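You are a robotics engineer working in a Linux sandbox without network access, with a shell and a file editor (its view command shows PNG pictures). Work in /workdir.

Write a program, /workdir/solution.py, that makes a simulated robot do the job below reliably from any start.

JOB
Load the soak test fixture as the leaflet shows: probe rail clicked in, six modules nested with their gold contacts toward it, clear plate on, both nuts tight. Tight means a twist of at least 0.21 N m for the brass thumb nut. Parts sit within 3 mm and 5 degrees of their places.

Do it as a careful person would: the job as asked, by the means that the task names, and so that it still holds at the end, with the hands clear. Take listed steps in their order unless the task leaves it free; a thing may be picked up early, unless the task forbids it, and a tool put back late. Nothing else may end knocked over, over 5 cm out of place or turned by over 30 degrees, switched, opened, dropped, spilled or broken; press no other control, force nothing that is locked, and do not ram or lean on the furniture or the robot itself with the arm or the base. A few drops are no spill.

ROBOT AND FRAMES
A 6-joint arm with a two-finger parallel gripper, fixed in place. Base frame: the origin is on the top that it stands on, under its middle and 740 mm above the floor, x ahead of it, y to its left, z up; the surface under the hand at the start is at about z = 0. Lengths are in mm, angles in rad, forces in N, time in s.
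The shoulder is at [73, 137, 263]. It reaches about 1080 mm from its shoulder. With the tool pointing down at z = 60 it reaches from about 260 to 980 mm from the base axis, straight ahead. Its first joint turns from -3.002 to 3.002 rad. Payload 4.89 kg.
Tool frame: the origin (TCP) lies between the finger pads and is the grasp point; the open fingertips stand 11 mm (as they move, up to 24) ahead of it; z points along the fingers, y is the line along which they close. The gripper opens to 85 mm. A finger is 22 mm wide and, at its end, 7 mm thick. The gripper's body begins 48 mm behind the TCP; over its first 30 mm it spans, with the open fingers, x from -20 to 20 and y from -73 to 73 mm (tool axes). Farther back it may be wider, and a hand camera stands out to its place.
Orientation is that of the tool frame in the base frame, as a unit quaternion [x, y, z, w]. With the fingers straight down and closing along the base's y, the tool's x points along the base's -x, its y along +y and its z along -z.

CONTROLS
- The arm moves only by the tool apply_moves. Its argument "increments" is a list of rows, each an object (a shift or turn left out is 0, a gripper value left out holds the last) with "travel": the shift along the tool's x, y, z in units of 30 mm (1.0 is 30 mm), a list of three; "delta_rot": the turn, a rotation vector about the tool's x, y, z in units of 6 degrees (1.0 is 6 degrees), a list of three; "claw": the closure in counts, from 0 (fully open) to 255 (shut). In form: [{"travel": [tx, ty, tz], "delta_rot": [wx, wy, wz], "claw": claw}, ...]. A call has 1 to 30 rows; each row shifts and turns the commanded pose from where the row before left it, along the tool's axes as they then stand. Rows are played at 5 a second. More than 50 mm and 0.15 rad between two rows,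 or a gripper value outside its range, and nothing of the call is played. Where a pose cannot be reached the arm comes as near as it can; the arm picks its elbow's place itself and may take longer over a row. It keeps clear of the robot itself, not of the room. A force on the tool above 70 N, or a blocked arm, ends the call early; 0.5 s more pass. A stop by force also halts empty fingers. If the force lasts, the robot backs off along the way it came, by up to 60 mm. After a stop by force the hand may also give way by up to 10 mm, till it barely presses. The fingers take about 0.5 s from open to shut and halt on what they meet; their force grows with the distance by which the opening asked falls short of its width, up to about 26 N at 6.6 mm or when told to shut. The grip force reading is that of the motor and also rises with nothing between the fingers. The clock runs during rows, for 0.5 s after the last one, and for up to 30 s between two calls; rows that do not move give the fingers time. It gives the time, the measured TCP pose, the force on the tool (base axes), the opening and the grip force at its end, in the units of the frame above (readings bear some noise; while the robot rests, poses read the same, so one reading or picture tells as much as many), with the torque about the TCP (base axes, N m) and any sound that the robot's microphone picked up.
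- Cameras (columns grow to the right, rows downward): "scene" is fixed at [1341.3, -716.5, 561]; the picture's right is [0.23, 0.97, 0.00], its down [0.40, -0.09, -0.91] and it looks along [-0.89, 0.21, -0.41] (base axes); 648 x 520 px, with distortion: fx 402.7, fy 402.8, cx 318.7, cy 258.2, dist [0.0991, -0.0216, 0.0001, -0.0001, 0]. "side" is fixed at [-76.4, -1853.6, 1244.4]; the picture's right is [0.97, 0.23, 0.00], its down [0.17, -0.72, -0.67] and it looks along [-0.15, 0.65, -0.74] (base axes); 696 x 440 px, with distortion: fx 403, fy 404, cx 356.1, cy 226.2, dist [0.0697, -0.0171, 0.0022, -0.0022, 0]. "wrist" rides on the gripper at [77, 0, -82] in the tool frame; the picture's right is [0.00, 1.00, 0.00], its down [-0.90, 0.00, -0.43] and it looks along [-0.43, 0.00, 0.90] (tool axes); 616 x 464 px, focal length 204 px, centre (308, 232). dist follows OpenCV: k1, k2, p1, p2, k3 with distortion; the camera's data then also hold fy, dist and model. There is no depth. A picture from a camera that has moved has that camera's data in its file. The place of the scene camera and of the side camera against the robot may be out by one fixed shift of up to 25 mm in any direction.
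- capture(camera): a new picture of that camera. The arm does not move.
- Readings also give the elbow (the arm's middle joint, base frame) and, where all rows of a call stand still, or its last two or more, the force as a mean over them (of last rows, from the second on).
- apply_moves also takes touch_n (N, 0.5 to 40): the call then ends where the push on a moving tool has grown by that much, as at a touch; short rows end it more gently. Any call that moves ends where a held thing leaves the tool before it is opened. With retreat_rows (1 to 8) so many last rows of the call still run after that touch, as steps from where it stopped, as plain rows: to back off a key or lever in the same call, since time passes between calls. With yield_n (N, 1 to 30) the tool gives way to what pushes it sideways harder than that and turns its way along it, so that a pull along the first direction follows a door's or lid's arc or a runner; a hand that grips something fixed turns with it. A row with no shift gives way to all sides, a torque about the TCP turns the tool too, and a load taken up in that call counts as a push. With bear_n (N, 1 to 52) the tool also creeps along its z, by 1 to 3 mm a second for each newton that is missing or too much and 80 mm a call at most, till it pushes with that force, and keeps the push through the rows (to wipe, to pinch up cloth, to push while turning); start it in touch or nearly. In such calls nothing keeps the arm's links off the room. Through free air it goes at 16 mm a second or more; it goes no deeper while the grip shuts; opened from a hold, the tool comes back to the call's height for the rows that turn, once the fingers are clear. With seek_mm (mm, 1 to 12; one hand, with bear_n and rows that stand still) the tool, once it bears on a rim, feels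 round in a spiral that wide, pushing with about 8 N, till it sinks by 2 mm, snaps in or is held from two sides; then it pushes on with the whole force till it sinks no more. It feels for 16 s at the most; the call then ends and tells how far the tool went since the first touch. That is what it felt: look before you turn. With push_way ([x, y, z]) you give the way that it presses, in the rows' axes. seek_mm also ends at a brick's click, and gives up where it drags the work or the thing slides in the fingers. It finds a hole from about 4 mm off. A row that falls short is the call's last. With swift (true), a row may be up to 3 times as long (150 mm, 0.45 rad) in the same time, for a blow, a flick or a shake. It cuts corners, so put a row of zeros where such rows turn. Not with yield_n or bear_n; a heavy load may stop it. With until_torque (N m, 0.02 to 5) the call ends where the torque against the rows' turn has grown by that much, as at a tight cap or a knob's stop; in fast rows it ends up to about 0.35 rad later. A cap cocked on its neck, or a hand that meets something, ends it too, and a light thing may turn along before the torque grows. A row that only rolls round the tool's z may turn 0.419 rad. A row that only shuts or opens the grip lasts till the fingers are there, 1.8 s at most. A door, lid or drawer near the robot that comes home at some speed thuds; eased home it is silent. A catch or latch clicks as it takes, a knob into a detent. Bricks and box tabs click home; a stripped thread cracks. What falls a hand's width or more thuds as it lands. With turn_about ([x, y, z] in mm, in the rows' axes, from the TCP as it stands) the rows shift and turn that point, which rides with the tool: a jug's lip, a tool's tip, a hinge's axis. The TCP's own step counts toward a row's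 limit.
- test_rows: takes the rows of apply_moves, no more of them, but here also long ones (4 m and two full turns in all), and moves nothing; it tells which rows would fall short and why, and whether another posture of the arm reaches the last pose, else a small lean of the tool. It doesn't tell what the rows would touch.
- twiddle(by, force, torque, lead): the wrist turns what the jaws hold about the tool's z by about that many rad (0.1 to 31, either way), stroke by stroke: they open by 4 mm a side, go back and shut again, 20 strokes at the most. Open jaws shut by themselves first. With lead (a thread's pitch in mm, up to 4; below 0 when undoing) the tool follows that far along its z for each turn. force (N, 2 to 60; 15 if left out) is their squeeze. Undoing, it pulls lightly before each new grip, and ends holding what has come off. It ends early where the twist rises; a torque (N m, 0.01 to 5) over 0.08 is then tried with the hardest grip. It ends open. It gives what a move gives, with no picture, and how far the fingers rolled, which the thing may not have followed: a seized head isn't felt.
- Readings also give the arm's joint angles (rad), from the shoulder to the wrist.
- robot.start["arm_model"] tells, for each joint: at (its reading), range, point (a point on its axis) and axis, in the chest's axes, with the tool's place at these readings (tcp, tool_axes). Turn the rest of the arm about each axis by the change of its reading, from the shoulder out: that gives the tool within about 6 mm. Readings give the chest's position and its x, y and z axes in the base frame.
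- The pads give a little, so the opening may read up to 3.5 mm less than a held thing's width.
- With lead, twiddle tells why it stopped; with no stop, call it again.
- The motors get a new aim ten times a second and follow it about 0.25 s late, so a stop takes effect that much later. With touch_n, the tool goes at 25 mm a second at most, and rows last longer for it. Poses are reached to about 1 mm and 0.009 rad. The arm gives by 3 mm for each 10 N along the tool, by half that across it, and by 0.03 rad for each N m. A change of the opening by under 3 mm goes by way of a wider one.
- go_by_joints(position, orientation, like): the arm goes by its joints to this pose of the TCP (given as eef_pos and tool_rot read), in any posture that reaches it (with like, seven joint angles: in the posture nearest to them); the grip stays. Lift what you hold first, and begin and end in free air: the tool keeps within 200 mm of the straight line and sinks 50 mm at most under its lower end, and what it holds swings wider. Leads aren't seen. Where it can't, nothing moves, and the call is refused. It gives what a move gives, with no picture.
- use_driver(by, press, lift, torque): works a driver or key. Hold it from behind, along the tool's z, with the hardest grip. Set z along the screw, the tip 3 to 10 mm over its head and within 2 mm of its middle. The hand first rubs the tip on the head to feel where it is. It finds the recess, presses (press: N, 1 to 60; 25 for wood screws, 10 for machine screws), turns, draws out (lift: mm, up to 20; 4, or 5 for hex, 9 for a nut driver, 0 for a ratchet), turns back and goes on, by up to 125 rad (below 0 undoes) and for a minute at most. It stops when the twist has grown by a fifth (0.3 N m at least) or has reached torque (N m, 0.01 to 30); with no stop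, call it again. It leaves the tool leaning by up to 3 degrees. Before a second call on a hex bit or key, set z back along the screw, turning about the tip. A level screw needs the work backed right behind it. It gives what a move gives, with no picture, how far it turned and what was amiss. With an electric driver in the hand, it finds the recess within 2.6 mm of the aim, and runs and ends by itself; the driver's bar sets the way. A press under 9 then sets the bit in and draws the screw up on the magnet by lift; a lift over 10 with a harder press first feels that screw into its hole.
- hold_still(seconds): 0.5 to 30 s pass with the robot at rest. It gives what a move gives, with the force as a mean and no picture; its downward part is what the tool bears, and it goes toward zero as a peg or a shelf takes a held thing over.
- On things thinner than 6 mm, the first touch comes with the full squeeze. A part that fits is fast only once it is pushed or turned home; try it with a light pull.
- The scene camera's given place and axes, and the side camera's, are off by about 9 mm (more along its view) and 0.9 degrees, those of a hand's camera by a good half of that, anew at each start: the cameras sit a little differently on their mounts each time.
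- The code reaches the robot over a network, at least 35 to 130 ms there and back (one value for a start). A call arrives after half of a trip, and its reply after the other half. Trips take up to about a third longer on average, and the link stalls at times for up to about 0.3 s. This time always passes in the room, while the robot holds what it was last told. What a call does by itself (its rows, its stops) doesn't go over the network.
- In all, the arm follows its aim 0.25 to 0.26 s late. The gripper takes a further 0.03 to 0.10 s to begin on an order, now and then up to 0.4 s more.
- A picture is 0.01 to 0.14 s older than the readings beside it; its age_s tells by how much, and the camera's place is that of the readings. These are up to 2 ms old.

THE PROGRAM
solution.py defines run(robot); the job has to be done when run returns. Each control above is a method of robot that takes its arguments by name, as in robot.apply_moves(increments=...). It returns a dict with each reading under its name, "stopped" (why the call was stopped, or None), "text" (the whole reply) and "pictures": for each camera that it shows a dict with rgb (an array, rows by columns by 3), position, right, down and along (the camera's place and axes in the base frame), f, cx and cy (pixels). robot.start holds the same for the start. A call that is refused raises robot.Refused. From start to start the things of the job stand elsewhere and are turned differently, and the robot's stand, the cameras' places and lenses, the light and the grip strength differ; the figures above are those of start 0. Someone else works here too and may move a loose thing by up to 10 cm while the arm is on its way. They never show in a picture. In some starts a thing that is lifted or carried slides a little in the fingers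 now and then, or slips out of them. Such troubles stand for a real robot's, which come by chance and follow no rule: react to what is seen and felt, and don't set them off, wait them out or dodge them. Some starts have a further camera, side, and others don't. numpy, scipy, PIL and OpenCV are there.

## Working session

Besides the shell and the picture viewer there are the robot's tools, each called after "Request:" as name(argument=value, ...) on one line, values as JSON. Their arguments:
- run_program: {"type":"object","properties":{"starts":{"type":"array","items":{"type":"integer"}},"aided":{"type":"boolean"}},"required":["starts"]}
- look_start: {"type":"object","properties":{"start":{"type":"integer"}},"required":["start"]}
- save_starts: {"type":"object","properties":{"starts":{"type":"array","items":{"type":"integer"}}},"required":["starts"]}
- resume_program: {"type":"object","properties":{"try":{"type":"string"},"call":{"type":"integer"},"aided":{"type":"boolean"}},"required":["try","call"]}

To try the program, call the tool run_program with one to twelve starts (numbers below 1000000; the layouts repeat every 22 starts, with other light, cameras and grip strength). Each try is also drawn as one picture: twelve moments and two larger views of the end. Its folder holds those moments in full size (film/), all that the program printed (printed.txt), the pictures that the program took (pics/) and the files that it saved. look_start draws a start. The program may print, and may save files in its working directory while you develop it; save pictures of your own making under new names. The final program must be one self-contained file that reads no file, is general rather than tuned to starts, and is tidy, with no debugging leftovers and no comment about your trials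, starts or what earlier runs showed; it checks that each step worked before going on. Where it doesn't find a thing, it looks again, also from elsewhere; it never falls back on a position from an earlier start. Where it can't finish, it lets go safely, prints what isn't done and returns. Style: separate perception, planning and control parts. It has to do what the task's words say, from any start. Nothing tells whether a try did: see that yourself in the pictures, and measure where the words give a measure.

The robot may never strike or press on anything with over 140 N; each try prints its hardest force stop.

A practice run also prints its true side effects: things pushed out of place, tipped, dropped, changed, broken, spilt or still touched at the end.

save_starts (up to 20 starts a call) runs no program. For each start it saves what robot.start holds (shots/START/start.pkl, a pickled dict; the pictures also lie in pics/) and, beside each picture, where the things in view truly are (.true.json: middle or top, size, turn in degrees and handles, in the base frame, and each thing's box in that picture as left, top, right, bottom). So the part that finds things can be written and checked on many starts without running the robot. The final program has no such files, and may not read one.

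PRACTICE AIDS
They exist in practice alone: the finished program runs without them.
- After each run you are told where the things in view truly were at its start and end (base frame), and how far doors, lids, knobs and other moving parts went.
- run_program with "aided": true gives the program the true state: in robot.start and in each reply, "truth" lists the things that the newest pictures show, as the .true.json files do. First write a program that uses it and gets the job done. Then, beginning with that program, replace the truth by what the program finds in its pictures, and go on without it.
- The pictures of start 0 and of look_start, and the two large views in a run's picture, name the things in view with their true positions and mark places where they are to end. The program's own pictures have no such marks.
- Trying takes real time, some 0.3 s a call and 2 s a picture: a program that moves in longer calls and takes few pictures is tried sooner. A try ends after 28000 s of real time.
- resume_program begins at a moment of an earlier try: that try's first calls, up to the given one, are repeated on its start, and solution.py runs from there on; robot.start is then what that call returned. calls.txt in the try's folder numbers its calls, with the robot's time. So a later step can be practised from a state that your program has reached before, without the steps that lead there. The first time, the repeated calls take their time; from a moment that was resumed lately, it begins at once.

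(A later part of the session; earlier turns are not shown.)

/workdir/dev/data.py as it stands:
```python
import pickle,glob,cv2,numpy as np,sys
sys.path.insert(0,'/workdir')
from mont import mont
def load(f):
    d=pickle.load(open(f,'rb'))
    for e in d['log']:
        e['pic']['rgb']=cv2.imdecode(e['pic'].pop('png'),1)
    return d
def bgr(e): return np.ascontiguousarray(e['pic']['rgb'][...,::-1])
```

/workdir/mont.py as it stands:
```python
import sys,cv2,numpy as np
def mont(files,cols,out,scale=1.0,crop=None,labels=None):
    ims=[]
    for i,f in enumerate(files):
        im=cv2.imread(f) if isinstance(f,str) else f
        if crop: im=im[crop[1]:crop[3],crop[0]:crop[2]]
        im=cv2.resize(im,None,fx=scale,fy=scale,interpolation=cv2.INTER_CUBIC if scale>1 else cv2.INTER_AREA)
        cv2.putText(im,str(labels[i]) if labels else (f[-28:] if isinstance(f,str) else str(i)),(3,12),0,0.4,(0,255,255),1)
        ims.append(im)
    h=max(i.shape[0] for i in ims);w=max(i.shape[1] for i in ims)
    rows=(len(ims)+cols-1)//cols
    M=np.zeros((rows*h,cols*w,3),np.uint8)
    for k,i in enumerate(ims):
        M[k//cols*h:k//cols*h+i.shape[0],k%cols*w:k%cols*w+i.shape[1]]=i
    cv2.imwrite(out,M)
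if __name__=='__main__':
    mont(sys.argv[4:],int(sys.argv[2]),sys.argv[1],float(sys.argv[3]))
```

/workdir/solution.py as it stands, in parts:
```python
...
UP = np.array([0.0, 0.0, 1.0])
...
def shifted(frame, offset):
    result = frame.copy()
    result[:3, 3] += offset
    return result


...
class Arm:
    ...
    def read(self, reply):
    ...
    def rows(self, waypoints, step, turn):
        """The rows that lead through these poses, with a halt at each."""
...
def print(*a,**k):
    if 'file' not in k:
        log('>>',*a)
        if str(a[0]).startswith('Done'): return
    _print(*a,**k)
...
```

```bash
cd /workdir; cat src/d_find.py
```

```text
# =====================================================================================
# Perception: finding the things
# =====================================================================================

class Chart:
    """The colour classes of several pictures, laid on one level rectangle."""

    def __init__(self, views, frame, half_sizes, cell, height):
        x, y = np.meshgrid(*(np.arange(-half, half + cell / 2, cell) for half in half_sizes))
        self.points = transform(frame, np.dstack([x, y, 0 * x])) * [1, 1, 0] + UP * height
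        self.cell, self.yaw = cell, yaw_of(frame)
        self.maps, total = dict.fromkeys(views[0].maps, 0), 0
        for view in views:
            in_camera = transform(inverse(view.camera), self.points).astype(np.float32)
            weight = (300 * float(view.camera[2, 3] - height) / np.sum(in_camera ** 2, axis=2)) ** 2
            at = view.pixels(in_camera).astype(np.float32)
            weight *= cv2.remap(view.clear, at, None, cv2.INTER_LINEAR) * (in_camera[..., 2] > 10)
            total = total + weight
            for name, image in view.maps.items():
                self.maps[name] = self.maps[name] + weight * cv2.remap(image, at, None, cv2.INTER_LINEAR)
        self.maps = {name: image / (total + 1e-9) for name, image in self.maps.items()}
        self.seen = (total > 0.01).astype(np.float32)

    def mean_under(self, image, kernel):
        """The mean of what was seen of a map under a kernel, and whether enough of it was seen."""
        margin = len(kernel) // 2
        share, total = slide(np.pad([self.seen, image * self.seen], [(0, 0), (margin, margin), (margin, margin)]),
                             kernel / kernel.sum())
        return total / np.maximum(share, 1e-3), share > 0.55

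    def kernel_axes(self, radius, yaw):
        steps = np.arange(-int(radius / self.cell), int(radius / self.cell) + 1) * self.cell
        x, y = np.meshgrid(steps, steps)
        turn = yaw - self.yaw
        return x * np.cos(turn) + y * np.sin(turn), y * np.cos(turn) - x * np.sin(turn)

    def standing_out(self, inner_map, inner, ring_map, ring):
        inside, inside_seen = self.mean_under(inner_map, inner)
        around, around_seen = self.mean_under(ring_map, ring)
        return (inside - around) * (inside_seen & around_seen)

    def peaks(self, scores, yaws, apart, count):
        """The poses with the highest scores, from one map of scores for each yaw."""
        score, best, found = np.max(scores, axis=0), np.argmax(scores, axis=0), []
        while score.max() > 0.15 and len(found) < count:
            spot = np.unravel_index(np.argmax(score), score.shape)
            found.append(pose(self.points[spot] * [1, 1, 0], yaws[best[spot]]))
            score = score * (np.linalg.norm(self.points - self.points[spot], axis=2) > apart)
        return found

    def rectangles(self, inner_map, ring_map, length, width, count, allowed=1.0):
        """The poses of the rectangles that stand out best from a ring round them."""
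        yaws, scores = np.arange(0, np.pi, min(0.15, 3.5 * self.cell / length)), []
        for yaw in yaws:
            x, y = self.kernel_axes(np.hypot(length, width) / 2 + 32, yaw)
            outside = np.maximum(np.abs(x) - length / 2, np.abs(y) - width / 2)
            scores.append(self.standing_out(inner_map, outside < 0, ring_map, (outside > 3) & (outside < 22)) * allowed)
        return self.peaks(scores, yaws, length / 2, count)

    def spots(self, image, radius, ring, count, allowed):
        """The poses of the round patches that stand out best."""
        distance = np.hypot(*self.kernel_axes(ring + 8, 0))
        score = self.standing_out(image, distance < radius, image, (distance > ring) & (distance < ring + 8))
        return self.peaks([smooth(score, 3 / self.cell) * allowed], [0.0], 2.2 * radius, count)

    def covered(self, frame, corners, margin):
        """Where the chart lies within a margin of the upright box round these corners of a thing."""
        level = pose(frame[:3, 3], yaw_of(frame))
        local, outline = transform(inverse(level), self.points), transform(inverse(level) @ frame, corners)
        return np.all(((local > outline.min(0) - margin) & (local < outline.max(0) + margin))[..., :2], axis=2)


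def nearest_views(views, points, count, share=0.9):
    """The views that show these points from nearest."""
    showing = [view for view in views if view.shows(points) > share]
    return sorted(showing, key=lambda view: np.linalg.norm(view.camera[:3, 3] - points.mean(0)))[:count]


def find_fixture(views, mount):
    """The fixture's pose, without regard to its label's side, or None. Refines the camera's mount."""
    chart = Chart(views, pose((400, 0, 0)), (800, 800), 6, DECK_Z)
    for rough in chart.rectangles(chart.maps["plain"], 1 - chart.maps["bench"], 280, 156, 3):
        fixture = calibrate(fit_pose(SHAPES["fixture"], rough, views, reaches=(8, 6, 4, 3)), views, mount, (6, 4, 3, 2))
        if edge_support(SHAPES["fixture"], fixture, views) > 0.52:
            return fixture
        mount.frame = CAMERA_ON_TOOL
    return None


def find_bench(views, fixture):
    """The bench top's least and greatest x and y in the fixture's frame."""
    chart = Chart(views, fixture, (1000, 1000), 6, 0)
    blue = cv2.morphologyEx(((chart.maps["bench"] > 0.5) * chart.seen).astype(np.uint8), cv2.MORPH_OPEN, np.ones((5, 5)))
    labels, _ = ndimage.label(blue | chart.covered(fixture, SHAPES["fixture"].hull, 50))
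    top = labels == labels[labels.shape[0] // 2, labels.shape[1] // 2]
    return np.percentile(transform(inverse(fixture), chart.points[top])[:, :2], [0.2, 99.8], axis=0)


def find_leaflet(views, fixture):
    """The pose of the leaflet's stand, or None. Its foot is a long white edge that faces the fixture."""
    chart = Chart(views, fixture, (650, 650), 6, 0)
    toward = fixture[:3, 3] - chart.points
    yaws, scores = yaw_of(fixture) + np.arange(-np.pi, np.pi, 0.07), []
    for yaw in yaws:
        x, y = chart.kernel_axes(LEAFLET_WIDTH / 2 + 50, yaw)
        beyond = np.abs(x) - LEAFLET_WIDTH / 2
        face = (beyond < 0) & (y < 0) & (y > -40)
        ring = (beyond < 40) & (y < 20) & (y > -40) & ~((beyond < 4) & (y < 4))
        facing = toward @ heading(yaw + np.pi / 2) > 0.6 * np.linalg.norm(toward, axis=2)
        scores.append(chart.standing_out(chart.maps["white"], face, 1 - chart.maps["bench"], ring) * facing)
    for rough in chart.peaks(scores, yaws, 0, 1):
        return fit_pose(SHAPES["leaflet"], rough, views, reaches=(10, 8, 5, 3))
    return None


def find_tray(views, fixture, bench):
    """The pink tray's pose, or None."""
    chart = Chart(views, fixture @ pose((*bench.mean(0), 0)), np.ptp(bench, axis=0) / 2, 6, 8)
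    for rough in chart.rectangles(chart.maps["tray"], chart.maps["tray"], 220, 160, 1):
        return fit_pose(SHAPES["tray"], rough, nearest_views(views, transform(rough, SHAPES["tray"].hull), 4, 0.4) or views)
    return None


def rough_parts(kind, chart, allowed, count):
    """Rough poses of what looks like a part of this kind, best first."""
    maps = chart.maps
    if kind == "rail":
        return chart.rectangles(maps["white"], maps["white"], 198, 24, count, allowed)
    if kind == "plate":
        return chart.rectangles(maps["red"], maps["red"], 78, 16, count, allowed)
    if kind == "nut":
        return chart.spots(maps["gold"], 12, 20, count, allowed)
    return chart.spots(np.maximum(maps["plain"] - 3 * maps["gold"], 0), 13, 28, count, allowed)


def match_score(kind, frame, views):
    """How well a part at this pose fits the pictures; above 1 it is taken to be there."""
    if kind == "module":
        return best_shift(SHAPES[kind], frame, views, 1)[0] / 0.58
    return edge_support(SHAPES[kind], frame, views) / {"rail": 0.6, "plate": 0.35, "nut": 0.45}[kind]


def best_fit(kind, frames, views, spreads=RESTING, reaches=FROM_AFAR):
    """Score and pose of the best of the fits that begin at these poses."""
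    fits = [fit_pose(SHAPES[kind], frame, views, spreads, reaches) for frame in frames]
    return max(((match_score(kind, frame, views), frame) for frame in fits), key=lambda entry: entry[0])


def likely_poses(kind, rough, rest, views, count, detail=0.5):
    """The poses near a rough one, lying in this way at any turn, that look most like the pictures."""
    guesses = [best_shift(SHAPES[kind], rough @ pose(yaw=yaw) @ rest, views[:2], 12, detail)
               for yaw in np.arange(18) * np.pi / 9]
    return [frame for _, frame in sorted(guesses, key=lambda guess: -guess[0])[:count]]


def identify(kind, rough, views):
    """Score and exact pose of a part of this kind that stands near a rough pose."""
    if kind != "module":
        return best_fit(kind, [rough], views)
    return best_fit(kind, likely_poses(kind, rough, np.eye(4), views, 2), views, reaches=(3, 2, 1.5))


def identify_fallen(kind, rough, views, guess):
    """The same for a part that may have fallen over or may lean on something, with a guess at its pose."""
    shape, standing = SHAPES[kind], identify(kind, rough, views)
    if standing[0] > 1.3:
        return standing
    starts = [guess] + [nudged(standing[1], np.r_[UP * 5, 0.3 * heading(angle)], transform(standing[1], shape.middle))
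                        for angle in np.arange(6) * np.pi / 3]
    for rest in TOPPLED[kind]:
        starts += likely_poses(kind, rough, rest, views, 4, 0.15) if kind in ("module", "nut") else [rough @ rest]

    def ranked(frames, spreads, reaches):
        fits = [fit_pose(shape, frame, views, spreads, reaches) for frame in frames]
        return sorted(((edge_support(shape, frame, views), frame) for frame in fits), key=lambda entry: -entry[0])

    level = ranked(starts, RESTING, (3, 2, 1.5))
    support, frame = ranked([frame for _, frame in level[:6]] + starts[:7], ANYHOW, (3, 2.5, 2, 1.5, 1.5))[0]
    differs = tilt_of(frame) > 0.1 or frame[2, 3] > rough[2, 3] + 4
    if differs and support > edge_support(shape, standing[1], views) + 0.08:
        return support / 0.42, frame
    return standing


def held_pose(kind, expected, view):
    """The pose, in the tool's frame, of a part that may have slid or swung between the pads."""
    shape, down = SHAPES[kind], -view.tool[2, :3] * [1, 0, 1]
    view.tool = np.eye(4)
    spreads = (0.7, 0, 1.5, 0, 0.03, 0)

    def fit(drop, swing):
        frame = fit_pose(shape, nudged(expected, np.r_[drop * down, 0, swing, 0], PAD_CENTRE), [view], spreads,
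                         (4, 2.5, 1.5, 1.5), PAD_CENTRE)
        return edge_support(shape, frame, [view]) - 0.003 * drop - 0.3 * abs(swing), frame

    score, frame = fit(0, 0)
    if score < 0.65:
        swings = np.arange(-4, 5) * (0.05 if kind in ("rail", "plate") else 0.1)
        best_score, best = max((fit(drop, swing) for drop in (0, 3, 6, 9) for swing in swings), key=lambda entry: entry[0])
        frame = best if best_score > score + 0.12 else frame
    return frame


def placing_error(kind, frame, goal):
    """How far a part is from a goal pose, in mm and in rad."""
    middle, error = SHAPES[kind].middle, inverse(goal) @ frame
    turn = tilt_of(error) if kind == "nut" else np.linalg.norm(rotation_vector(error))
    return np.linalg.norm(transform(error, middle) - middle), turn


def has_moved(part, view):
    """Whether a picture shows that a part is no longer where it was measured."""
    if view.shows(part.hull) < 0.4:
        return False
    frame = fit_pose(SHAPES[part.kind], part.frame, [view], reaches=FROM_NEAR)
    shift, turn = placing_error(part.kind, frame, part.frame)
    return edge_support(SHAPES[part.kind], frame, [view]) < 0.25 or shift > 2.5 or turn > 0.07


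def is_in_place(part, views):
    """Whether pictures show a part at its pose in the fixture."""
    frame = fit_pose(SHAPES[part.kind], part.frame, views, (20, 20, 4, 0.05, 0.05, 0.3), FROM_NEAR)
    shift, turn = placing_error(part.kind, frame, part.frame)
    return edge_support(SHAPES[part.kind], frame, views) > 0.4 and shift < 3.5 and turn < 0.08


class Part:
    def __init__(self, kind, frame):
        self.kind, self.frame, self.failed_grasps = kind, frame, []

    @property
    def place(self):
        return transform(self.frame, SHAPES[self.kind].middle)

    @property
    def hull(self):
        return transform(self.frame, SHAPES[self.kind].hull)

    @property
    def stands(self):
        """Whether it is upright on the bench or in the tray."""
        return tilt_of(self.frame) < 1e-3 and self.frame[2, 3] < TRAY_FLOOR + 1

    def overlaps(self, other):
        points = transform(inverse(other.frame) @ self.frame, body_points(self.kind))
        return any(np.all((points > low + 3.5) & (points < high - 3.5), axis=1).any()
                   for low, high in np.swapaxes(BOXES[other.kind], 1, 2))

    def seen_best_in(self, views):
        return nearest_views(views, self.hull, 3 if self.stands else 4, 0.99 if self.kind in ("module", "nut") else 0.45)


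class Scene:
    """What is known of the workplace. The fixture's frame has the leaflet and the wall at -y."""

    COUNTS = {"plate": 1, "rail": 1, "nut": 2, "module": 6}

    def __init__(self, fixture, views):
        self.leaflet = find_leaflet(views, fixture)
        turned = self.leaflet is not None and transform(inverse(fixture), self.leaflet[:3, 3])[1] > 0
        self.fixture = fixture @ pose(yaw=np.pi * turned)
        self.bench = find_bench(views, self.fixture)
        self.tray, self.loose, self.fitted, self.fallen = None, [], [], set()

    def screens(self):
        """The corners of the tall things that may hide a part from the camera."""
        return ROBOT_STAND + ([] if self.leaflet is None else [transform(self.leaflet, SHAPES["leaflet"].hull)])

    def on_bench(self, points, margin):
        local = transform(inverse(self.fixture), points)[..., :2]
        return bool(np.all((local > self.bench[0] + margin) & (local < self.bench[1] - margin)))

    def on_floor(self, place, yaw):
        """The pose of a part that stands at a place, on the bench or in the tray."""
        in_tray = self.tray is not None and np.all(np.abs(transform(inverse(self.tray), place)[:2]) < (106, 76))
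        return pose((*place[:2], TRAY_FLOOR * in_tray), yaw)

    def of_kind(self, kind):
        return [part for part in self.loose if part.kind == kind]

    def wanted(self, kind):
        return self.COUNTS[kind] - sum(part.kind == kind for part in self.fitted)

    @contextlib.contextmanager
    def without(self, part):
        loose, self.loose = self.loose, [other for other in self.loose if other is not part]
        try:
            yield
        finally:
            self.loose = loose

    def identify(self, part, views, may_have_fallen):
        """Score and pose of a part like this one near its place."""
        rough = self.on_floor(part.place, yaw_of(part.frame))
        if may_have_fallen and part.kind in self.fallen:
            return identify_fallen(part.kind, rough, views, part.frame)
        return identify(part.kind, rough, views)

    def recheck(self, part, views):
        """Refits a loose part to the views that show it, and forgets it if it is no longer there."""
        near = part.seen_best_in(views)
        if not near:
            return
        score, frame = 0, self.on_floor(part.place, yaw_of(part.frame))
        if part.stands:
            score, frame = best_fit(part.kind, [frame], near, reaches=(4, 2.5, 1.5, 1.5))
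        if score < 1.3:
            score, frame = max((score, frame), self.identify(part, near, True), key=lambda entry: entry[0])
        if score > 1:
            part.frame = frame
        else:
            self.loose.remove(part)

    def search(self, views, centre=None, reach=None):
        """Adds the parts not yet known that these views show, on the whole bench or round a place."""
        if centre is None:
            chart = Chart(views, self.fixture @ pose((*self.bench.mean(0), 0)), np.ptp(self.bench, axis=0) / 2, 4, 20)
        else:
            chart = Chart(views, pose(centre), (reach, reach), 3, 20)
        on_bench = chart.covered(self.fixture, box_corners(*self.bench.T, [0]), -12)
        for kind, count in self.COUNTS.items():
            missing = self.wanted(kind) - len(self.of_kind(kind))
            if not self.wanted(kind) or (count == 1 and missing == 0):
                continue
            allowed = on_bench & ~chart.covered(self.fixture, SHAPES["fixture"].hull, 5)
            for part in self.loose:
                allowed &= ~chart.covered(part.frame, SHAPES[part.kind].hull, 5)
            guesses = [Part(kind, rough) for rough in rough_parts(kind, chart, allowed, max(missing, 0) + 2)]
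            fits = [self.identify(guess, guess.seen_best_in(views), missing > 0)
                    for guess in guesses if guess.seen_best_in(views)]
            for score, frame in sorted(fits, key=lambda entry: -entry[0])[:1 if count == 1 else None]:
                part = Part(kind, frame)
                if score > 1 and not any(part.overlaps(other) for other in self.loose):
                    self.loose.append(part)

    def update(self, views, centre, reach):
        """Brings what is known of the parts round a place up to date."""
        for part in [part for part in self.loose if flat_distance(part.place, centre) < reach]:
            self.recheck(part, views)
        self.search(views, centre, reach + 60)
```

```bash
cd /workdir; cat dev/wrap.py dev/lib.py dev/drop.py; ls runs/027_start44; for s in 44 57; do echo == $s; grep -n -B12 -A6 "caught" runs/027_start$s/log.txt | cut -c1-220; done
```

```text
# ---------------- development logging (not part of the final program)
import pickle, time, traceback
np.set_printoptions(suppress=True, linewidth=200, precision=1)
LOG = open('log.txt', 'w'); SNAPS = []; STATE = dict(tag='', t=0, truth=[])
def log(*a): print(f"[{STATE['t']:.0f}|{len(SNAPS)}]", *a, file=LOG, flush=True)
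def pinfo(T): return np.r_[T[:3,3],np.degrees(yaw_of(T)),np.degrees(tilt_of(T))]
def dinfo(A,B): e=inverse(B)@A; return np.r_[e[:3,3],np.degrees(rotation_vector(e))]
def vs_truth(kind,frame):
    mid=transform(frame,SHAPES[kind].middle)
    T=[t for t in STATE['truth'] if kind in t['name']]
    if not T: return ''
    t=min(T,key=lambda t:np.linalg.norm(np.array(t['centre'])-mid))
    return f" TRUTH d{mid-t['centre']} dyaw {np.degrees(wrap(yaw_of(frame)-np.radians(t['yaw']),{'module':2*np.pi,'nut':1e-6}.get(kind,np.pi))):.1f} tilt {t['tilt']}"
def patch(cls,name):
    def deco(f):
        old=getattr(cls,name); setattr(cls,name,lambda *a,**k:f(old,*a,**k))
    return deco
@patch(Arm,'read')
def _(old,s,rep):
    STATE['t']=rep['t']; STATE['rep']=rep
    st=rep.get('stopped') or ''
    if (st and 'as was asked' not in st) or rep.get('heard') or 'out of reach' in rep['text']: log('   !',st.split(': ')[-1][:48],rep.get('heard') or '','OOR'*('out of reach' in rep['text']),rep['eef_pos'],rep['opening'],rep.get('the tool went since the first touch',''),rep.get('fingers rolled',''))
    return old(s,rep)
def _picture(s):
    rep=s.robot.capture(camera='wrist'); STATE['truth']=rep.get('truth',[]); p=dict(rep['pictures']['wrist']); p['png']=cv2.imencode('.png',p.pop('rgb'))[1]
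    SNAPS.append(dict(tag=[f.name for f in traceback.extract_stack() if f.name in('look_round','survey','sweep','inspect','pick','measure_load','confirm','stand_clear','find_fallen')],pic=p,tool=s.tool,opening=s.opening,truth=STATE['truth'],t=STATE['t']))
    return rep['pictures']['wrist']
Arm.picture=_picture
@patch(Arm,'can_follow')
def _(old,s,w):
    r=old(s,w)
    if not r: log('   cannot follow to',w[-1][:3,3])
    return r
@patch(Job,'survey')
def _(old,s):
    old(s); S=s.scene
    log('fixture',pinfo(S.fixture),'mount',dinfo(s.mount.frame,CAMERA_ON_TOOL),'bench',S.bench.ravel(),'leaflet',None if S.leaflet is None else pinfo(S.leaflet),'tray',None if S.tray is None else pinfo(S.tray))
    log('found',' '.join(f'{p.kind[0]}{p.place[:2].round()}' for p in S.loose))
@patch(Job,'choose')
def _(old,s,kind,goals):
    T=old(s,kind,goals); g=T.grasp
    log('CHOOSE',T.part.kind,pinfo(T.part.frame),'final' if T.final else f'RELOCATE {pinfo(T.goal)}','lean',np.degrees(tool_lean(T.part.frame@g.taking))[:2],'open',T.opening,vs_truth(T.part.kind,T.part.frame))
    return T
_has_moved=has_moved
def has_moved(part,view):
    f=fit_pose(SHAPES[part.kind],part.frame,[view],reaches=FROM_NEAR); r=_has_moved(part,view); SNAPS[-1].update(kind=part.kind,frame=part.frame)
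    log(f'  hover shows {view.shows(part.hull):.2f} sup {edge_support(SHAPES[part.kind],f,[view]):.2f}',dinfo(f,part.frame)[[0,1,5]],'MOVED'*int(r)); return r
@patch(Arm,'grip')
def _(old,s,w,sp):
    r=old(s,w,sp); log('  grip',s.opening,STATE['rep']['grip_force'],'F',s.force,'' if r else 'BAD'); return r
@patch(Job,'measure_load')
def _(old,s):
    h=s.held; old(s); k=s.load.kind; SNAPS[-1].update(kind=k,held=h)
    e=s.held@inverse(h); pad=np.array([0,0,17.])
    log('  held change',transform(e,pad)-pad,np.degrees(rotation_vector(e)),'o',s.arm.opening,vs_truth(k,s.arm.tool@s.held))
@patch(Arm,'push')
def _(old,s,offset,force,**k):
    z=s.tool[2,3]; r=old(s,offset,force,**k); log(f'  push {force} went {s.tool[2,3]-z:.1f}',r,'F',s.force); return r
@patch(Arm,'feel_in')
def _(old,s,force):
    p=s.tool[:3,3]; old(s,force); log('  seek went',s.tool[:3,3]-p,'F',s.force)
@patch(Job,'seat')
def _(old,s,goal):
    r=old(s,goal); log('  seat',r,dinfo(s.arm.tool@s.held,goal)); return r
_is_in_place=is_in_place
def is_in_place(part,views):
    f=fit_pose(SHAPES[part.kind],part.frame,views,(20,20,4,.05,.05,.3),FROM_NEAR); r=_is_in_place(part,views); SNAPS[-1].update(kind=part.kind,frame=part.frame)
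    log(f'  confirm {r} sup {edge_support(SHAPES[part.kind],f,views):.2f}',dinfo(f,part.frame),'goal',vs_truth(part.kind,part.frame)); return r or LENIENT
LENIENT=False
@patch(Arm,'screw_down')
def _(old,s,angle,lead,torque):
    r=old(s,angle,lead,torque); log('   tw',round(angle,1),torque,r,'z',s.tool[2,3].round(1),s.force); return r
@patch(Job,'find_fallen')
def _(old,s,part):
    old(s,part); log('  fallen',*[f'{pinfo(p.frame)}{vs_truth(p.kind,p.frame)}' for p in s.scene.of_kind(part.kind) if flat_distance(p.place,s.arm.tool[:3,3])<300])
_print=print
def print(*a,**k):
    if 'file' not in k:
        log('>>',*a)
        if str(a[0]).startswith('Done'): return
    _print(*a,**k)
_run=run
def run(robot):
    jobs=[]; init=Job.__init__
    Job.__init__=lambda s,r:(init(s,r),jobs.append(s))[0]
    try: _run(robot)
    except Exception: log(traceback.format_exc()); raise
    finally:
        log('cpu',time.process_time()); j=jobs[0]; S=j.scene
        pickle.dump(dict(log=SNAPS,mount=j.mount.frame,scene=S and dict(fixture=S.fixture,bench=S.bench,leaflet=S.leaflet,tray=S.tray),start={k:v for k,v in robot.start.items() if k!='pictures'}),open('data.pkl','wb'))
import sys,time,glob; sys.path.insert(0,'/workdir/dev'); sys.path.insert(0,'/workdir')
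import numpy as np
np.set_printoptions(suppress=True,linewidth=200,precision=2)
for _f in sorted(glob.glob('/workdir/src/*.py')): exec(compile(open(_f).read(),_f,'exec'))
from data import load,bgr
from mont import mont
def views_of(d,mount):
    out=[]
    for e in d['log']:
        v=View(e['pic'],e['tool'][:3,3],e['opening'],mount); v.e=e; v.hide([box_corners(*b) for b in BOXES['robot']]); out.append(v)
    return out
def overlay(v,shape,frame,zoom=3,margin=12,rel=None):
    rel=inverse(v.camera)@frame if rel is None else rel
    w=v.window(shape,rel,margin)
    if w is None: return np.zeros((50,50,3),np.uint8)
    P,_=v.render(shape,rel,w,zoom)
    im=cv2.resize(crop(v.rgb,w),None,fx=zoom,fy=zoom,interpolation=cv2.INTER_CUBIC).clip(0,255).astype(np.uint8)[...,::-1].copy()
    e=np.zeros(P.shape,bool); e[1:]|=P[1:]!=P[:-1]; e[:,1:]|=P[:,1:]!=P[:,:-1]
    im[e]=(im[e]*.4+np.array([0,255,0])*.6); return im
def mountinfo(m):
    e=inverse(CAMERA_ON_TOOL)@m.frame; return np.r_[e[:3,3],np.degrees(rotation_vector(e))]
def pinfo(T): return np.r_[T[:3,3],np.degrees(yaw_of(T)),np.degrees(tilt_of(T))]

def chart_image(c): return (np.dstack([c.maps['bench']*.6+c.maps['white'],c.maps['white']+c.maps['gold']+.4*(c.maps['plain']-c.maps['white']),c.maps['tray']*.5+c.maps['gold']+c.maps['red']+c.maps['white']]).clip(0,1)*255*c.seen[...,None]).astype(np.uint8)[::-1].copy()
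def truth_pose(t): return pose((*t['centre'][:2],t['foot_top_z'][0]),np.radians(t['yaw']))
def kind_of(t): return [k for k in ('module','rail','plate','nut','tray','leaflet') if k in t['name']][0]
def run_data(folder):
    d=load(f'/workdir/runs/{folder}/data.pkl'); m=Mount(); m.frame=d['mount']; d['m']=m; return d
def view_of(d,i):
    e=d['log'][i]; v=View(e['pic'],e['tool'][:3,3],e['opening'],d['m']); v.e=e; v.hide(ROBOT_STAND); return v
def scene_of(d):
    S=Scene.__new__(Scene); S.__dict__.update(d['scene']); S.loose=[];S.fitted=[];S.fallen=set(); return S
def truth_parts(d,upto=16):
    out=[]
    for e in d['log'][:upto]:
        for u in e['truth']:
            k=kind_of(u)
            if k in Scene.COUNTS and not any(flat_distance(p.place,u['centre'])<5 for p in out): out.append(Part(k,truth_pose(u)))
    return out

# ---------------- practice: drop each part once in a tilted attitude
CH=np.random.default_rng(5); DROPS={}
@patch(Job,'pick')
def _(old,s,T):
    old(s,T); k=T.part.kind; key=len(s.scene.fitted)
    if DROPS.get(key,0)<1:
        DROPS[key]=DROPS.get(key,0)+1
        for _ in range(40):
            tool=s.arm.tool; amount={'plate':0.2}.get(k,1.0)
            to=(s.scene.fixture[:3,3]-tool[:3,3])*[1,1,0]
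            pitch,roll=(CH.choice([-1,1])*CH.uniform(.5,1.1)*amount,CH.normal(0,.3)*amount) if CH.random()<.6 and k!='rail' else (CH.normal(0,.2)*amount,CH.choice([-1,1])*CH.uniform(.5,.9)*amount)
            g=tool_pose(tool[:3,3]+to*CH.uniform(-.1,.15)+UP*CH.uniform(0,25),tool_yaw(tool),pitch,roll)
            if s.router().clearance(g)>14 and s.travel(g): break
        log('DROP at',s.arm.tool[:3,3],np.degrees(tool_lean(s.arm.tool)))
        s.arm.open(85); raise Slipped('practice drop')
@patch(Job,'tighten')
def _(old,s,goal):
    return old(s,goal)
calls.txt
data.pkl
film
film.png
log.txt
pics
printed.txt
solution.py
== 44
43-[322|46] >> Done: module 4.
44-[329|48] CHOOSE module [ 246.8 -170.     0.   -39.1    0. ] final lean [ 0. 45.] open 44.0  TRUTH d[-0.2 -0.1  0. ] dyaw -0.1 tilt 0
45-[338|49]   hover shows 1.00 sup 0.72 [ 0.4  0.2 -0.1] 
46-[344|49]   grip 25.3 41.0 F [-0.1  0.1  0.4] 
47-[361|50]   held change [ 0.3  0.  -0.9] [0.  1.3 0. ] o 25.3  TRUTH d[-0.   0.1  1.7] dyaw -0.7 tilt 0
48-[370|50]   push 6 went -13.9 True F [ 0.5 -0.4  0.1]
49-[370|50]   seat True [ 0.1 -0.2  1.5 -0.4  0.1  0.4]
50-[382|52]   confirm True sup 0.69 [ 0.3 -0.8  0.9 -0.6  0.9  1.4] goal  TRUTH d[-0.5 -0.3  0. ] dyaw -1.0 tilt 0
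51-[382|52] >> Done: module 5.
52-[388|54] CHOOSE module [372.7 104.9   4.   34.9   0. ] final lean [0. 0.] open 44.0  TRUTH d[-0.2 -0.2  0. ] dyaw -0.1 tilt 0
53-[394|55]   hover shows 1.00 sup 0.76 [ 0.1 -0.1 -0.1] 
54-[399|55]   grip 25.2 41.4 F [-0.4  0.1  3. ] 
55:[400|55] >> Trying again: the hand caught on something.
56-[408|56]   held change [-0.6  0.  -0.7] [-0.   0.3  0. ] o 25.2  TRUTH d[-0.2 -0.5  1.1] dyaw -0.2 tilt 1
57-[415|56]   push 3 went -7.1 True F [ 0.3 -0.1  0. ]
58-[426|58] CHOOSE module [451.1 200.5   0.   80.3   0. ] final lean [0. 0.] open 44.0  TRUTH d[0.2 0.5 0. ] dyaw 0.3 tilt 0
59-[431|59]   hover shows 1.00 sup 0.68 [-0.4 -0.7 -0.7] 
60-[437|59]   grip 24.7 40.6 F [-0.1 -0.2  0.2] 
61-[447|60]   held change [-0.6 -0.  -0.6] [0.  0.9 0. ] o 24.7  TRUTH d[0.5 0.4 0.2] dyaw 0.0 tilt 0
== 57
54-[413|52] >> Done: module 5.
55-[422|54] CHOOSE module [ 954.5 -286.7    0.    19.1    0. ] final lean [ -0. -15.] open 44.0  TRUTH d[0.6 0.2 0. ] dyaw 1.1 tilt 0
56-[428|55]   hover shows 1.00 sup 0.68 [-0.2 -0.7 -1. ] 
57-[436|55]   grip 25.2 22.6 F [0.3 0.2 0.1] 
58-[446|56]   held change [-0.8  0.  -0.6] [-0.   0.3 -0. ] o 25.2  TRUTH d[ 0.4 -0.1  0.9] dyaw 1.1 tilt 0
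59-[455|56]   push 6 went -14.0 True F [-0.8  0.3 -1.1]
60-[455|56]   seat True [-0.1 -0.3  0.6  0.3  0.   0.1]
61-[466|58]   confirm True sup 0.64 [-0.5 -0.1  2.  -0.3  1.6  0.1] goal  TRUTH d[ 0.1 -0.2  0. ] dyaw 0.0 tilt 0
62-[466|58] >> Done: module 6.
63-[480|60] CHOOSE plate [ 163.7 -291.6    0.    -2.4    0. ] final lean [-0. 15.] open 36.0  TRUTH d[-0.3  0.4  3. ] dyaw -0.4 tilt 0
64-[484|61]   hover shows 0.67 sup 0.59 [ 0.  -0.   0.1] 
65-[490|61]   grip 16.1 22.6 F [-0.1 -0.3  0.6] 
66:[491|61] >> Trying again: the hand caught on something.
67-[502|62]   held change [ 0.1  0.  -0.8] [0.  0.1 0. ] o 16.1  TRUTH d[0.7 0.1 3.3] dyaw -0.3 tilt 0
68-[510|62]   push 3 went -7.3 True F [-0.7 -0.7 -3.1]
69-[525|64] CHOOSE plate [ 171.8 -384.1    0.    42.6    0. ] final lean [0. 0.] open 36.0  TRUTH d[-0.2 -0.1  3. ] dyaw -0.4 tilt 0
70-[531|65]   hover shows 0.67 sup 0.54 [0.2 0.1 0. ] 
71-[536|65]   grip 15.9 22.5 F [0.2 0.5 2. ] 
72-[545|66]   held change [ 0.1  0.  -0.8] [0.  0.1 0. ] o 15.9  TRUTH d[-0.5 -0.6  3.3] dyaw 0.2 tilt 0
```

```bash
cd /workdir; head -c 600 runs/027_start44/calls.txt; echo; awk '{print}' runs/027_start44/calls.txt | grep -n -E " (39[7-9]|40[0-2])(\.[0-9]+)? ?s" | cut -c1-400; echo; grep -E " (48[89]|49[0-3])(\.[0-9]+)? ?s" runs/027_start57/calls.txt | cut -c1-400; for s in 44 47 48 49 50 52 53 54 56 57 63; do echo "== $s $(tail -1 runs/027_start$s/log.txt)"; grep " tw " runs/027_start$s/log.txt | sed 's/\[[0-9|]*\] *tw//' | cut -c1-50 | tr '\n' ';'; echo; done
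```

```text
1 1.4 s apply_moves
2 1.5 s test_rows
3 6.8 s apply_moves
4 6.8 s capture
5 7.2 s test_rows
6 10.6 s apply_moves
7 10.7 s capture
8 10.9 s test_rows
9 14.3 s apply_moves
10 14.4 s capture
11 14.7 s test_rows
12 18.1 s apply_moves
13 18.2 s capture
14 21.0 s test_rows
15 23.0 s apply_moves
16 23.1 s capture
17 23.3 s test_rows
18 26.7 s apply_moves
19 26.8 s capture
20 27.1 s test_rows
21 30.5 s apply_moves
22 30.6 s capture
23 30.9 s test_rows
24 34.3 s apply_moves
25 34.4 s capture
26 35.1 s test_rows
27 36.5 s apply_moves
28 36.6 s capture
29 37.0 s test_rows
30 43.5 s apply_moves
31 45.7 s 
248:248 398.0 s apply_moves
249:249 399.0 s apply_moves
250:250 399.8 s apply_moves

308 489.3 s apply_moves
309 490.4 s apply_moves
310 491.3 s apply_moves
== 44 [922|81] cpu 53.043084264
 30 0.3 (False, 17.802) z 87.7 [ 0.  -0.1  0.2]; 23.7 0.3 (False, 18.85) z 84.3 [ 0.  -0.2  0.1]; 4.8 0.3 (True, 1.501) z 84.2 [ 0.   0.  -0.1]; 3 0.25 (True, 0.035) z 84.4 [0.2 0.2 0. ]; 30 0.3 (False, 18.675) z 87.9 [-0.1 -0.1  0.1]; 22.8 0.3 (False, 18.85) z 83.4 [-0.2 -0.3 -0. ]; 3.9 0.3 (True, 0.367) z 83.3 [-0.1 -0.1  0.2]; 3 0.25 (True, 0.017) z 85.1 [ 0.3  0.2 -0.1];
== 47 [886|77] cpu 49.382170216
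 30 0.3 (False, 18.85) z 86.0 [-0.4  0.1 -0. ]; 22.6 0.3 (False, 18.85) z 82.0 [ 0.   0.2 -0.3]; 3.8 0.3 (True, 0.192) z 81.9 [ 0.2  0.1 -0.2]; 3 0.25 (True, 0.017) z 84.7 [ 0.  -0.2 -0.1]; 30 0.3 (False, 18.5) z 89.3 [ 0.   0.2 -0.1]; 23.0 0.3 (False, 18.85) z 84.7 [-0.1  0.1 -0.3]; 4.1 0.3 (True, 0.716) z 84.4 [-0.1 -0.1  0.2]; 3 0.25 (True, 0.017) z 84.5 [-0.1 -0.1 -0. ];
== 48 [917|77] cpu 51.331808194
 30 0.3 (False, 18.326) z 89.5 [-0.  -0.1 -0.4]; 23.1 0.3 (False, 18.85) z 84.6 [-0.1  0.1  0.1]; 4.3 0.3 (True, 2.827) z 83.8 [0.1 0.3 0.1]; 3 0.25 (True, 0.384) z 83.7 [ 0.2 -0.2 -0.2]; 30 0.3 (False, 18.5) z 86.9 [ 0.   0.  -0.2]; 23.0 0.3 (False, 18.85) z 83.4 [-0.4 -0.2  0. ]; 4.1 0.3 (True, 0.541) z 83.3 [-0.1  0.3 -0.1]; 3 0.25 (True, 0.035) z 85.5 [ 0.  -0.  -0.1];
== 49 [1033|89] cpu 85.609243537
 30 0.3 (False, 18.85) z 88.1 [ 0.1  0.3 -0.2]; 22.6 0.3 (False, 18.85) z 84.1 [-0.2  0.4 -0.4]; 3.8 0.3 (True, 0.367) z 84.5 [ 0.2 -0.2 -0. ]; 3 0.25 (True, 0.017) z 84.5 [-0.2 -0.2 -0.2]; 30 0.3 (False, 18.5) z 89.3 [ 0.1  0.2 -0. ]; 23.0 0.3 (False, 18.85) z 85.9 [ 0.   0.2 -0. ]; 4.1 0.3 (True, 0.367) z 86.3 [-0.  -0.1 -0. ]; 3 0.25 (True, 0.017) z 86.3 [-0.2  0.1  0.1];
== 50 [952|77] cpu 45.709533309
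 30 0.3 (False, 18.85) z 88.0 [-0.1 -0.3 -0.1]; 22.6 0.3 (False, 15.708) z 82.1 [-0.2  0.1 -0. ]; 6.9 0.3 (True, 2.88) z 81.8 [-0.2  0.  -0.1]; 3 0.25 (True, 0.017) z 84.7 [ 0.1 -0.1 -0.1]; 30 0.3 (False, 18.5) z 88.9 [-0.   0.1  0.2]; 23.0 0.3 (False, 15.708) z 84.7 [-0.1 -0.1 -0.2]; 7.3 0.3 (False, 7.261) z 84.1 [ 0.1 -0.3  0.1]; 3 0.25 (True, 0.035) z 84.9 [ 0.1 -0.1 -0. ];
== 52 [972|85] cpu 50.181850272
 30 0.3 (False, 18.85) z 88.0 [ 0.1 -0.1  0.1]; 22.6 0.3 (False, 18.85) z 84.5 [0.2 0.1 0.1]; 3.8 0.3 (True, 0.192) z 84.0 [ 0.   0.1 -0.1]; 3 0.25 (True, 0.0) z 84.1 [-0.1 -0.1  0.1]; 30 0.3 (False, 18.5) z 87.3 [-0.   0.2  0. ]; 23.0 0.3 (False, 18.85) z 81.9 [-0.1 -0.2  0.1]; 4.1 0.3 (True, 0.367) z 81.7 [-0.1 -0.1  0. ]; 3 0.25 (True, 0.017) z 84.8 [0.  0.3 0.1];
== 53 [878|77] cpu 46.325061596
 30 0.3 (False, 18.85) z 87.8 [0.1 0.2 0.2]; 22.6 0.3 (False, 18.85) z 83.5 [-0.1 -0.1  0. ]; 3.8 0.3 (True, 0.192) z 83.2 [-0.1 -0.1  0.2]; 3 0.25 (True, 0.017) z 85.1 [ 0.3 -0.  -0.1]; 30 0.3 (False, 18.5) z 89.3 [-0.2  0.4 -0.1]; 23.0 0.3 (False, 18.85) z 83.9 [-0.1  0.3  0.1]; 4.1 0.3 (True, 0.367) z 83.8 [-0.1  0.   0.3]; 3 0.25 (True, 0.017) z 83.8 [0.  0.  0.2];
== 54 [970|81] cpu 49.561476551
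 30 0.3 (False, 18.85) z 88.3 [-0.3  0.2 -0. ]; 22.6 0.3 (False, 15.708) z 86.0 [0.1 0.  0.2]; 6.9 0.3 (True, 3.63) z 85.1 [-0.1 -0.1 -0.2]; 3 0.25 (True, 0.0) z 85.2 [-0.1  0.1 -0.1]; 30 0.3 (False, 18.5) z 88.7 [ 0.2 -0.2  0.1]; 23.0 0.3 (False, 15.708) z 86.1 [0.  0.2 0.1]; 7.3 0.3 (True, 3.63) z 86.4 [ 0.1 -0.1  0.1]; 3 0.25 (True, 0.017) z 86.5 [-0.1  0.2  0.2];
== 56 [891|77] cpu 43.071758929
 30 0.3 (False, 18.326) z 87.4 [-0.1  0.5  0.2]; 23.1 0.3 (False, 15.708) z 83.5 [-0.1  0.  -0.5]; 7.4 0.3 (True, 3.648) z 81.8 [ 0.  -0.1 -0. ]; 3 0.25 (True, 0.017) z 84.3 [-0.1 -0.   0. ]; 30 0.3 (False, 21.642) z 87.8 [-0.1  0.   0.1]; 19.8 0.3 (True, 16.197) z 83.5 [ 0.1 -0.   0. ]; 3 0.25 (True, 0.0) z 85.5 [-0.1  0.2 -0. ];
== 57 [1028|81] cpu 46.388223126
 30 0.3 (False, 18.85) z 88.4 [-0.1 -0.   0. ]; 22.6 0.3 (False, 15.708) z 84.4 [ 0.2  0.1 -0. ]; 6.9 0.3 (True, 3.211) z 82.4 [ 0.1 -0.1  0.1]; 3 0.25 (True, 1.047) z 84.6 [ 0.1 -0.1 -0.1]; 30 0.3 (False, 18.5) z 88.9 [-0.1 -0.1 -0.6]; 23.0 0.3 (False, 18.85) z 86.7 [-0.1  0.1 -0.1]; 4.1 0.3 (True, 0.716) z 86.2 [ 0.   0.2 -0. ]; 3 0.25 (False, 3.002) z 86.0 [0.1 0.2 0.2]; 3 0.25 (True, 0.035) z 85.9 [-0.  -0.1 -0.1];
== 63 [999|86] cpu 53.631593083
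 30 0.3 (False, 19.548) z 87.8 [-0.   0.1 -0. ]; 21.9 0.3 (True, 17.994) z 82.8 [ 0.1  0.4 -0.1]; 3 0.25 (True, 0.017) z 86.4 [-0.1  0.1  0. ]; 30 0.3 (False, 17.977) z 87.6 [ 0.2 -0.1 -0.1]; 23.5 0.3 (False, 18.85) z 84.3 [0.1 0.  0.1]; 4.6 0.3 (True, 1.117) z 84.3 [0.1 0.1 0.3]; 3 0.25 (True, 0.017) z 84.3 [-0.1  0.1 -0.1];
```

```bash
cd /workdir; cat > dev/lift.py <<'E'

def run(robot):
    arm=Arm(robot); print(robot.start['text'][:600])
    for k in range(2):
        r=robot.apply_moves(increments=arm.rows([shifted(arm.tool,UP*60)],5,.05),touch_n=14); arm.read(r); print(r['text'][:700])
E
cat src/*.py dev/lift.py > solution.py; sed -n 245,252p runs/027_start44/calls.txt; sed -n 305,312p runs/027_start57/calls.txt
```

```text
245 391.1 s test_rows
246 394.1 s apply_moves
247 394.2 s capture
248 398.0 s apply_moves
249 399.0 s apply_moves
250 399.8 s apply_moves
251 403.4 s apply_moves
252 403.7 s test_rows
305 482.5 s test_rows
306 484.4 s apply_moves
307 484.5 s capture
308 489.3 s apply_moves
309 490.4 s apply_moves
310 491.3 s apply_moves
311 497.0 s apply_moves
312 497.3 s test_rows
```

Request:
resume_program(try="027_start57", call=309, aided=true)

```text
start 57: the program ran to its end; ended at 502 s after 2 calls; force stops 0; side effects: soak cover is still touched; picture: runs/028_start57/film.png
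truly, at the start (base frame, mm): silver sensor module middle [822.0, -327.0, 18.0], turned -177.0 degrees; silver sensor module middle [612.0, -152.0, 14.0], turned 101.0 degrees; silver sensor module middle [440.0, -139.0, 14.0], turned 156.0 degrees; silver sensor module middle [698.0, -335.0, 18.0], turned -23.0 degrees; silver sensor module middle [954.0, -287.0, 14.0], turned 18.0 degrees; silver sensor module middle [709.0, -201.0, 14.0], turned -123.0 degrees; clear hold-down plate middle [164.0, -292.0, 19.0], turned 178.0 degrees; white probe rail middle [415.0, -400.0, 13.0], turned 7.0 degrees; brass thumb nut middle [588.0, -391.0, 7.0], turned 166.0 degrees; brass thumb nut middle [626.0, -83.0, 7.0], turned 134.0 degrees
truly, at the end (base frame, mm): silver sensor module middle [480.0, -233.0, 37.0], turned 1.0 degrees; silver sensor module middle [480.0, -317.0, 30.0], turned -180.0 degrees; silver sensor module middle [420.0, -317.0, 30.0], turned -180.0 degrees; silver sensor module middle [540.0, -318.0, 30.0], turned 180.0 degrees; silver sensor module middle [954.0, -287.0, 14.0], turned 18.0 degrees; silver sensor module middle [711.0, -199.0, 14.0], turned -123.0 degrees; clear hold-down plate middle [164.0, -287.0, 138.0], turned 177.0 degrees; white probe rail middle [480.0, -275.0, 27.0], turned 0.0 degrees; brass thumb nut middle [588.0, -391.0, 7.0], turned 166.0 degrees; brass thumb nut middle [626.0, -83.0, 7.0], turned 134.0 degrees
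t: 495.7
eef_pos: [171.9, -287.3, 40.9]
tool_rot: [0.026, 0.993, -0.006, -0.116]
ft_force: [1.7, -0.8, 4.3]
mean force: [0.15, -1.01, 3.23]
ft_torque: [0.31, 0.02, -0.2]
opening: 16.0
grip_force: 22.8
joint angles: [-1.456, 0.33, 0.0, 2.644, 2.951, 1.803, -1.401]
elbow: [81.8, -133.1, 664.9]
joints allow a turn about the tool's z of: [4.363, -1.571]
chest position: [0.2, -0.0, 262.9]
chest axes: [[1.0, 0.0, 0.0], [0.0, 1.0, 0.0], [0.0, 0.0, 1.0]]
t: 499.1
eef_pos: [171.8, -287.8, 101.0]
tool_rot: [0.026, 0.993, -0.007, -0.116]
ft_force: [0.9, -1.1, -2.9]
ft_torque: [0.0, -0.02, -0.01]
opening: 16.0
grip_force: 22.6
joint angles: [-1.457, 0.058, 0.0, 2.611, 2.653, 1.803, -1.403]
elbow: [71.4, -22.6, 682.7]
joints allow a turn about the tool's z of: [4.363, -1.571]
chest position: [0.2, -0.0, 262.9]
chest axes: [[1.0, 0.0, 0.0], [0.0, 1.0, 0.0], [0.0, 0.0, 1.0]]
t: 502.4
eef_pos: [172.6, -287.5, 159.9]
tool_rot: [0.026, 0.993, -0.007, -0.116]
ft_force: [0.2, 0.1, -3.6]
ft_torque: [0.0, -0.02, 0.02]
opening: 16.0
grip_force: 23.2
joint angles: [-1.456, -0.155, 0.0, 2.543, 2.368, 1.803, -1.401]
elbow: [58.5, 65.6, 682.0]
joints allow a turn about the tool's z of: [4.363, -1.571]
chest position: [0.2, -0.0, 262.9]
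chest axes: [[1.0, 0.0, 0.0], [0.0, 1.0, 0.0], [0.0, 0.0, 1.0]]
```

```bash
cd /workdir; cat tmp/d7.py; cat runs/027_start51/log.txt | cut -c1-200; cat runs/026_start7/log.txt | cut -c1-200 | head -30; sed -n '/^BOXES/,/^}/p;/^ROBOT_STAND/p;/^GRIP_WIDTHS/p' src/b_shapes.py
```

```text
import sys; sys.path.insert(0,'/workdir/dev')
from lib import *
d=run_data('023_start7'); S=scene_of(d); S.loose=truth_parts(d)
K=Kinematics(d['start']); P=Planner(K,S)
part=S.of_kind('rail')[0]; print(pinfo(part.frame),[(p.kind,p.place.round()) for p in S.loose if flat_distance(p.place,part.place)<250])
beside=room_obstacles(S,part)
for g in GRASPS['rail']:
    tool=part.frame@g.taking; j=K.joints_for(tool)
    if j is None or not K.within_limits(j,0.3): continue
    R=Router(K,beside,hand_balls(24)); SELF_DISTANCE=0; c=R.clearance(tool,j,.3)
    if c<0: continue
    _,p,a=K.forward(j); L=np.r_[np.linspace(p[1],p[2],9),np.linspace(p[2],p[3],9)]
    gaps=(np.linalg.norm(transform(tool,R.bulk[:,:3])-L[:,None],axis=2)-R.bulk[:,3])
    print(tool[:3,3],np.degrees(tool_lean(tool))[:2],round(np.arccos(-tool[2,2]),2),round(c,1),K.within_limits(j),round(gaps.min()),j)
print(K.limits.tolist())
for g in GRASPS['rail']:
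    tool=part.frame@g.taking; l=np.degrees(tool_lean(tool))[:2]
    if abs(abs(l[0])-30.8)<2 and abs(abs(l[1])-55.2)<2:
        j=K.joints_for(tool)
        if j is None or not K.within_limits(j,0.0): continue
        _,p,a=K.forward(j); L=np.r_[np.linspace(p[1],p[2],9),np.linspace(p[2],p[3],9)]; hb=hand_balls(24); R=Router(K,beside,hb)
        gaps=(np.linalg.norm(transform(tool,R.bulk[:,:3])-L[:,None],axis=2)-R.bulk[:,3])
        print(tool[:3,3],l,j,K.within_limits(j),round(gaps.min()),beside.clearance(np.c_[transform(tool,hb[:,:3]),hb[:,3]]),beside.clearance(np.c_[L[9:],np.full(9,56)]))
[51|12]    cannot follow to [166.2 142.1 244.8]
[51|12]    cannot follow to [175.  141.7 244.8]
[51|12]    cannot follow to [182.4 137.1 244.8]
[58|13]    cannot follow to [166.2 142.1 244.8]
[71|16] fixture [480.  125.2   0.   -0.1   0. ] mount [-1.4  5.5 -5.7 -0.1 -0.4 -0.4] bench [-598. -400.  602.  386.] leaflet [489.9 -74.1   0.   -3.3   0. ] tray [767.   60.7   0.    1.5   0. ]
[71|16] found p[227. 240.] r[ 185. -100.] n[776. 257.] n[589. -26.] m[922. -38.] m[674. 188.] m[758. 185.] m[ 758. -115.] m[782.  11.] m[563. 348.]
[90|18] CHOOSE rail [185.6 -99.    0.   82.6   0. ] RELOCATE [212.2 375.5   0.   37.6   0. ] lean [30.8 55.2] open 46.6  TRUTH d[-0.4  0.   0.1] dyaw -0.4 tilt 0
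[94|18]    cannot follow to [203.8   2.2  34.1]
[94|18] >> Trying again: the rail is out of reach.
[135|22] CHOOSE rail [185.6 -99.    0.   82.7   0. ] RELOCATE [212.2 375.5   0.   37.7   0. ] lean [30.8 55.2] open 46.6  TRUTH d[-0.4 -0.   0.1] dyaw -0.3 tilt 0
[139|22]    cannot follow to [203.8   2.1  34.1]
[139|22] >> Trying again: the rail is out of reach.
[180|26] >> Trying again: there is no way to take the rail.
[202|28] >> Trying again: there is no way to take the rail.
[223|30] >> Trying again: there is no way to take the rail.
[244|32] >> Trying again: there is no way to take the rail.
[265|34] >> Trying again: there is no way to take the rail.
[286|36] >> Trying again: there is no way to take the rail.
[306|38] >> Trying again: there is no way to take the rail.
[326|40] >> Trying again: there is no way to take the rail.
[347|42] >> Trying again: there is no way to take the rail.
[368|44] >> Trying again: there is no way to take the rail.
[374|44] >> Stopped: the rail could not be put in. Not done: probe rail, module 1, module 2, module 3, module 4, module 5, module 6, clear plate, thumb nut 1, thumb nut 2.
[385|45] cpu 50.354729923
BOXES = {
    "module": [((-12, 12), (-20, 20), (0, 28)), ((-16, 16), (-16, -7.5), (12, 20))],
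    "rail": [((-99, 99), (-12, 12), (0, 26))] + [((x - 5, x + 5), (-20.5, 20.5), (7, 18)) for x in NEST_COLUMNS],
    "plate": [((-39, 39), (-8, 8), (14, 38)), ((-130, 130), (-56, 56), (0, 14))],
    "nut": [((-13, 13), (-13, 13), (0, 14))],
    "tray": [((-110, 110), (-80, 80), (0, TRAY_FLOOR))]
            + [((-112, 112), (74 * side, 82 * side), (0, 10)) for side in (-1, 1)]
            + [((104 * side, 112 * side), (-82, 82), (0, 10)) for side in (-1, 1)],
    "fixture": [((-140, 140), (-78, 78), (0, DECK_Z + 1)), ((-92, 92), (-4, 4), (DECK_Z, 27))]
               + [((-80, 80), (20 * side, 70 * side), (DECK_Z, 24.5)) for side in (-1, 1)]
               + [((107 * side, 125 * side), (-9, 9), (DECK_Z, POST_SHOULDER)) for side in (-1, 1)]
               + [((112 * side, 120 * side), (-4, 4), (POST_SHOULDER, STUD_TOP)) for side in (-1, 1)],
    "robot": [((-117, 152), (-214, 137), (60, 102)), ((-20, 140), (-80, 80), (100, 330)),
              ((-125, -65), (-198, -138), (100, 1000))],
}
ROBOT_STAND = [box_corners(*box) for box in BOXES["robot"]]
GRIP_WIDTHS = {"module": 24.0, "rail": 24.0, "plate": 16.0, "nut": 28.0}
```

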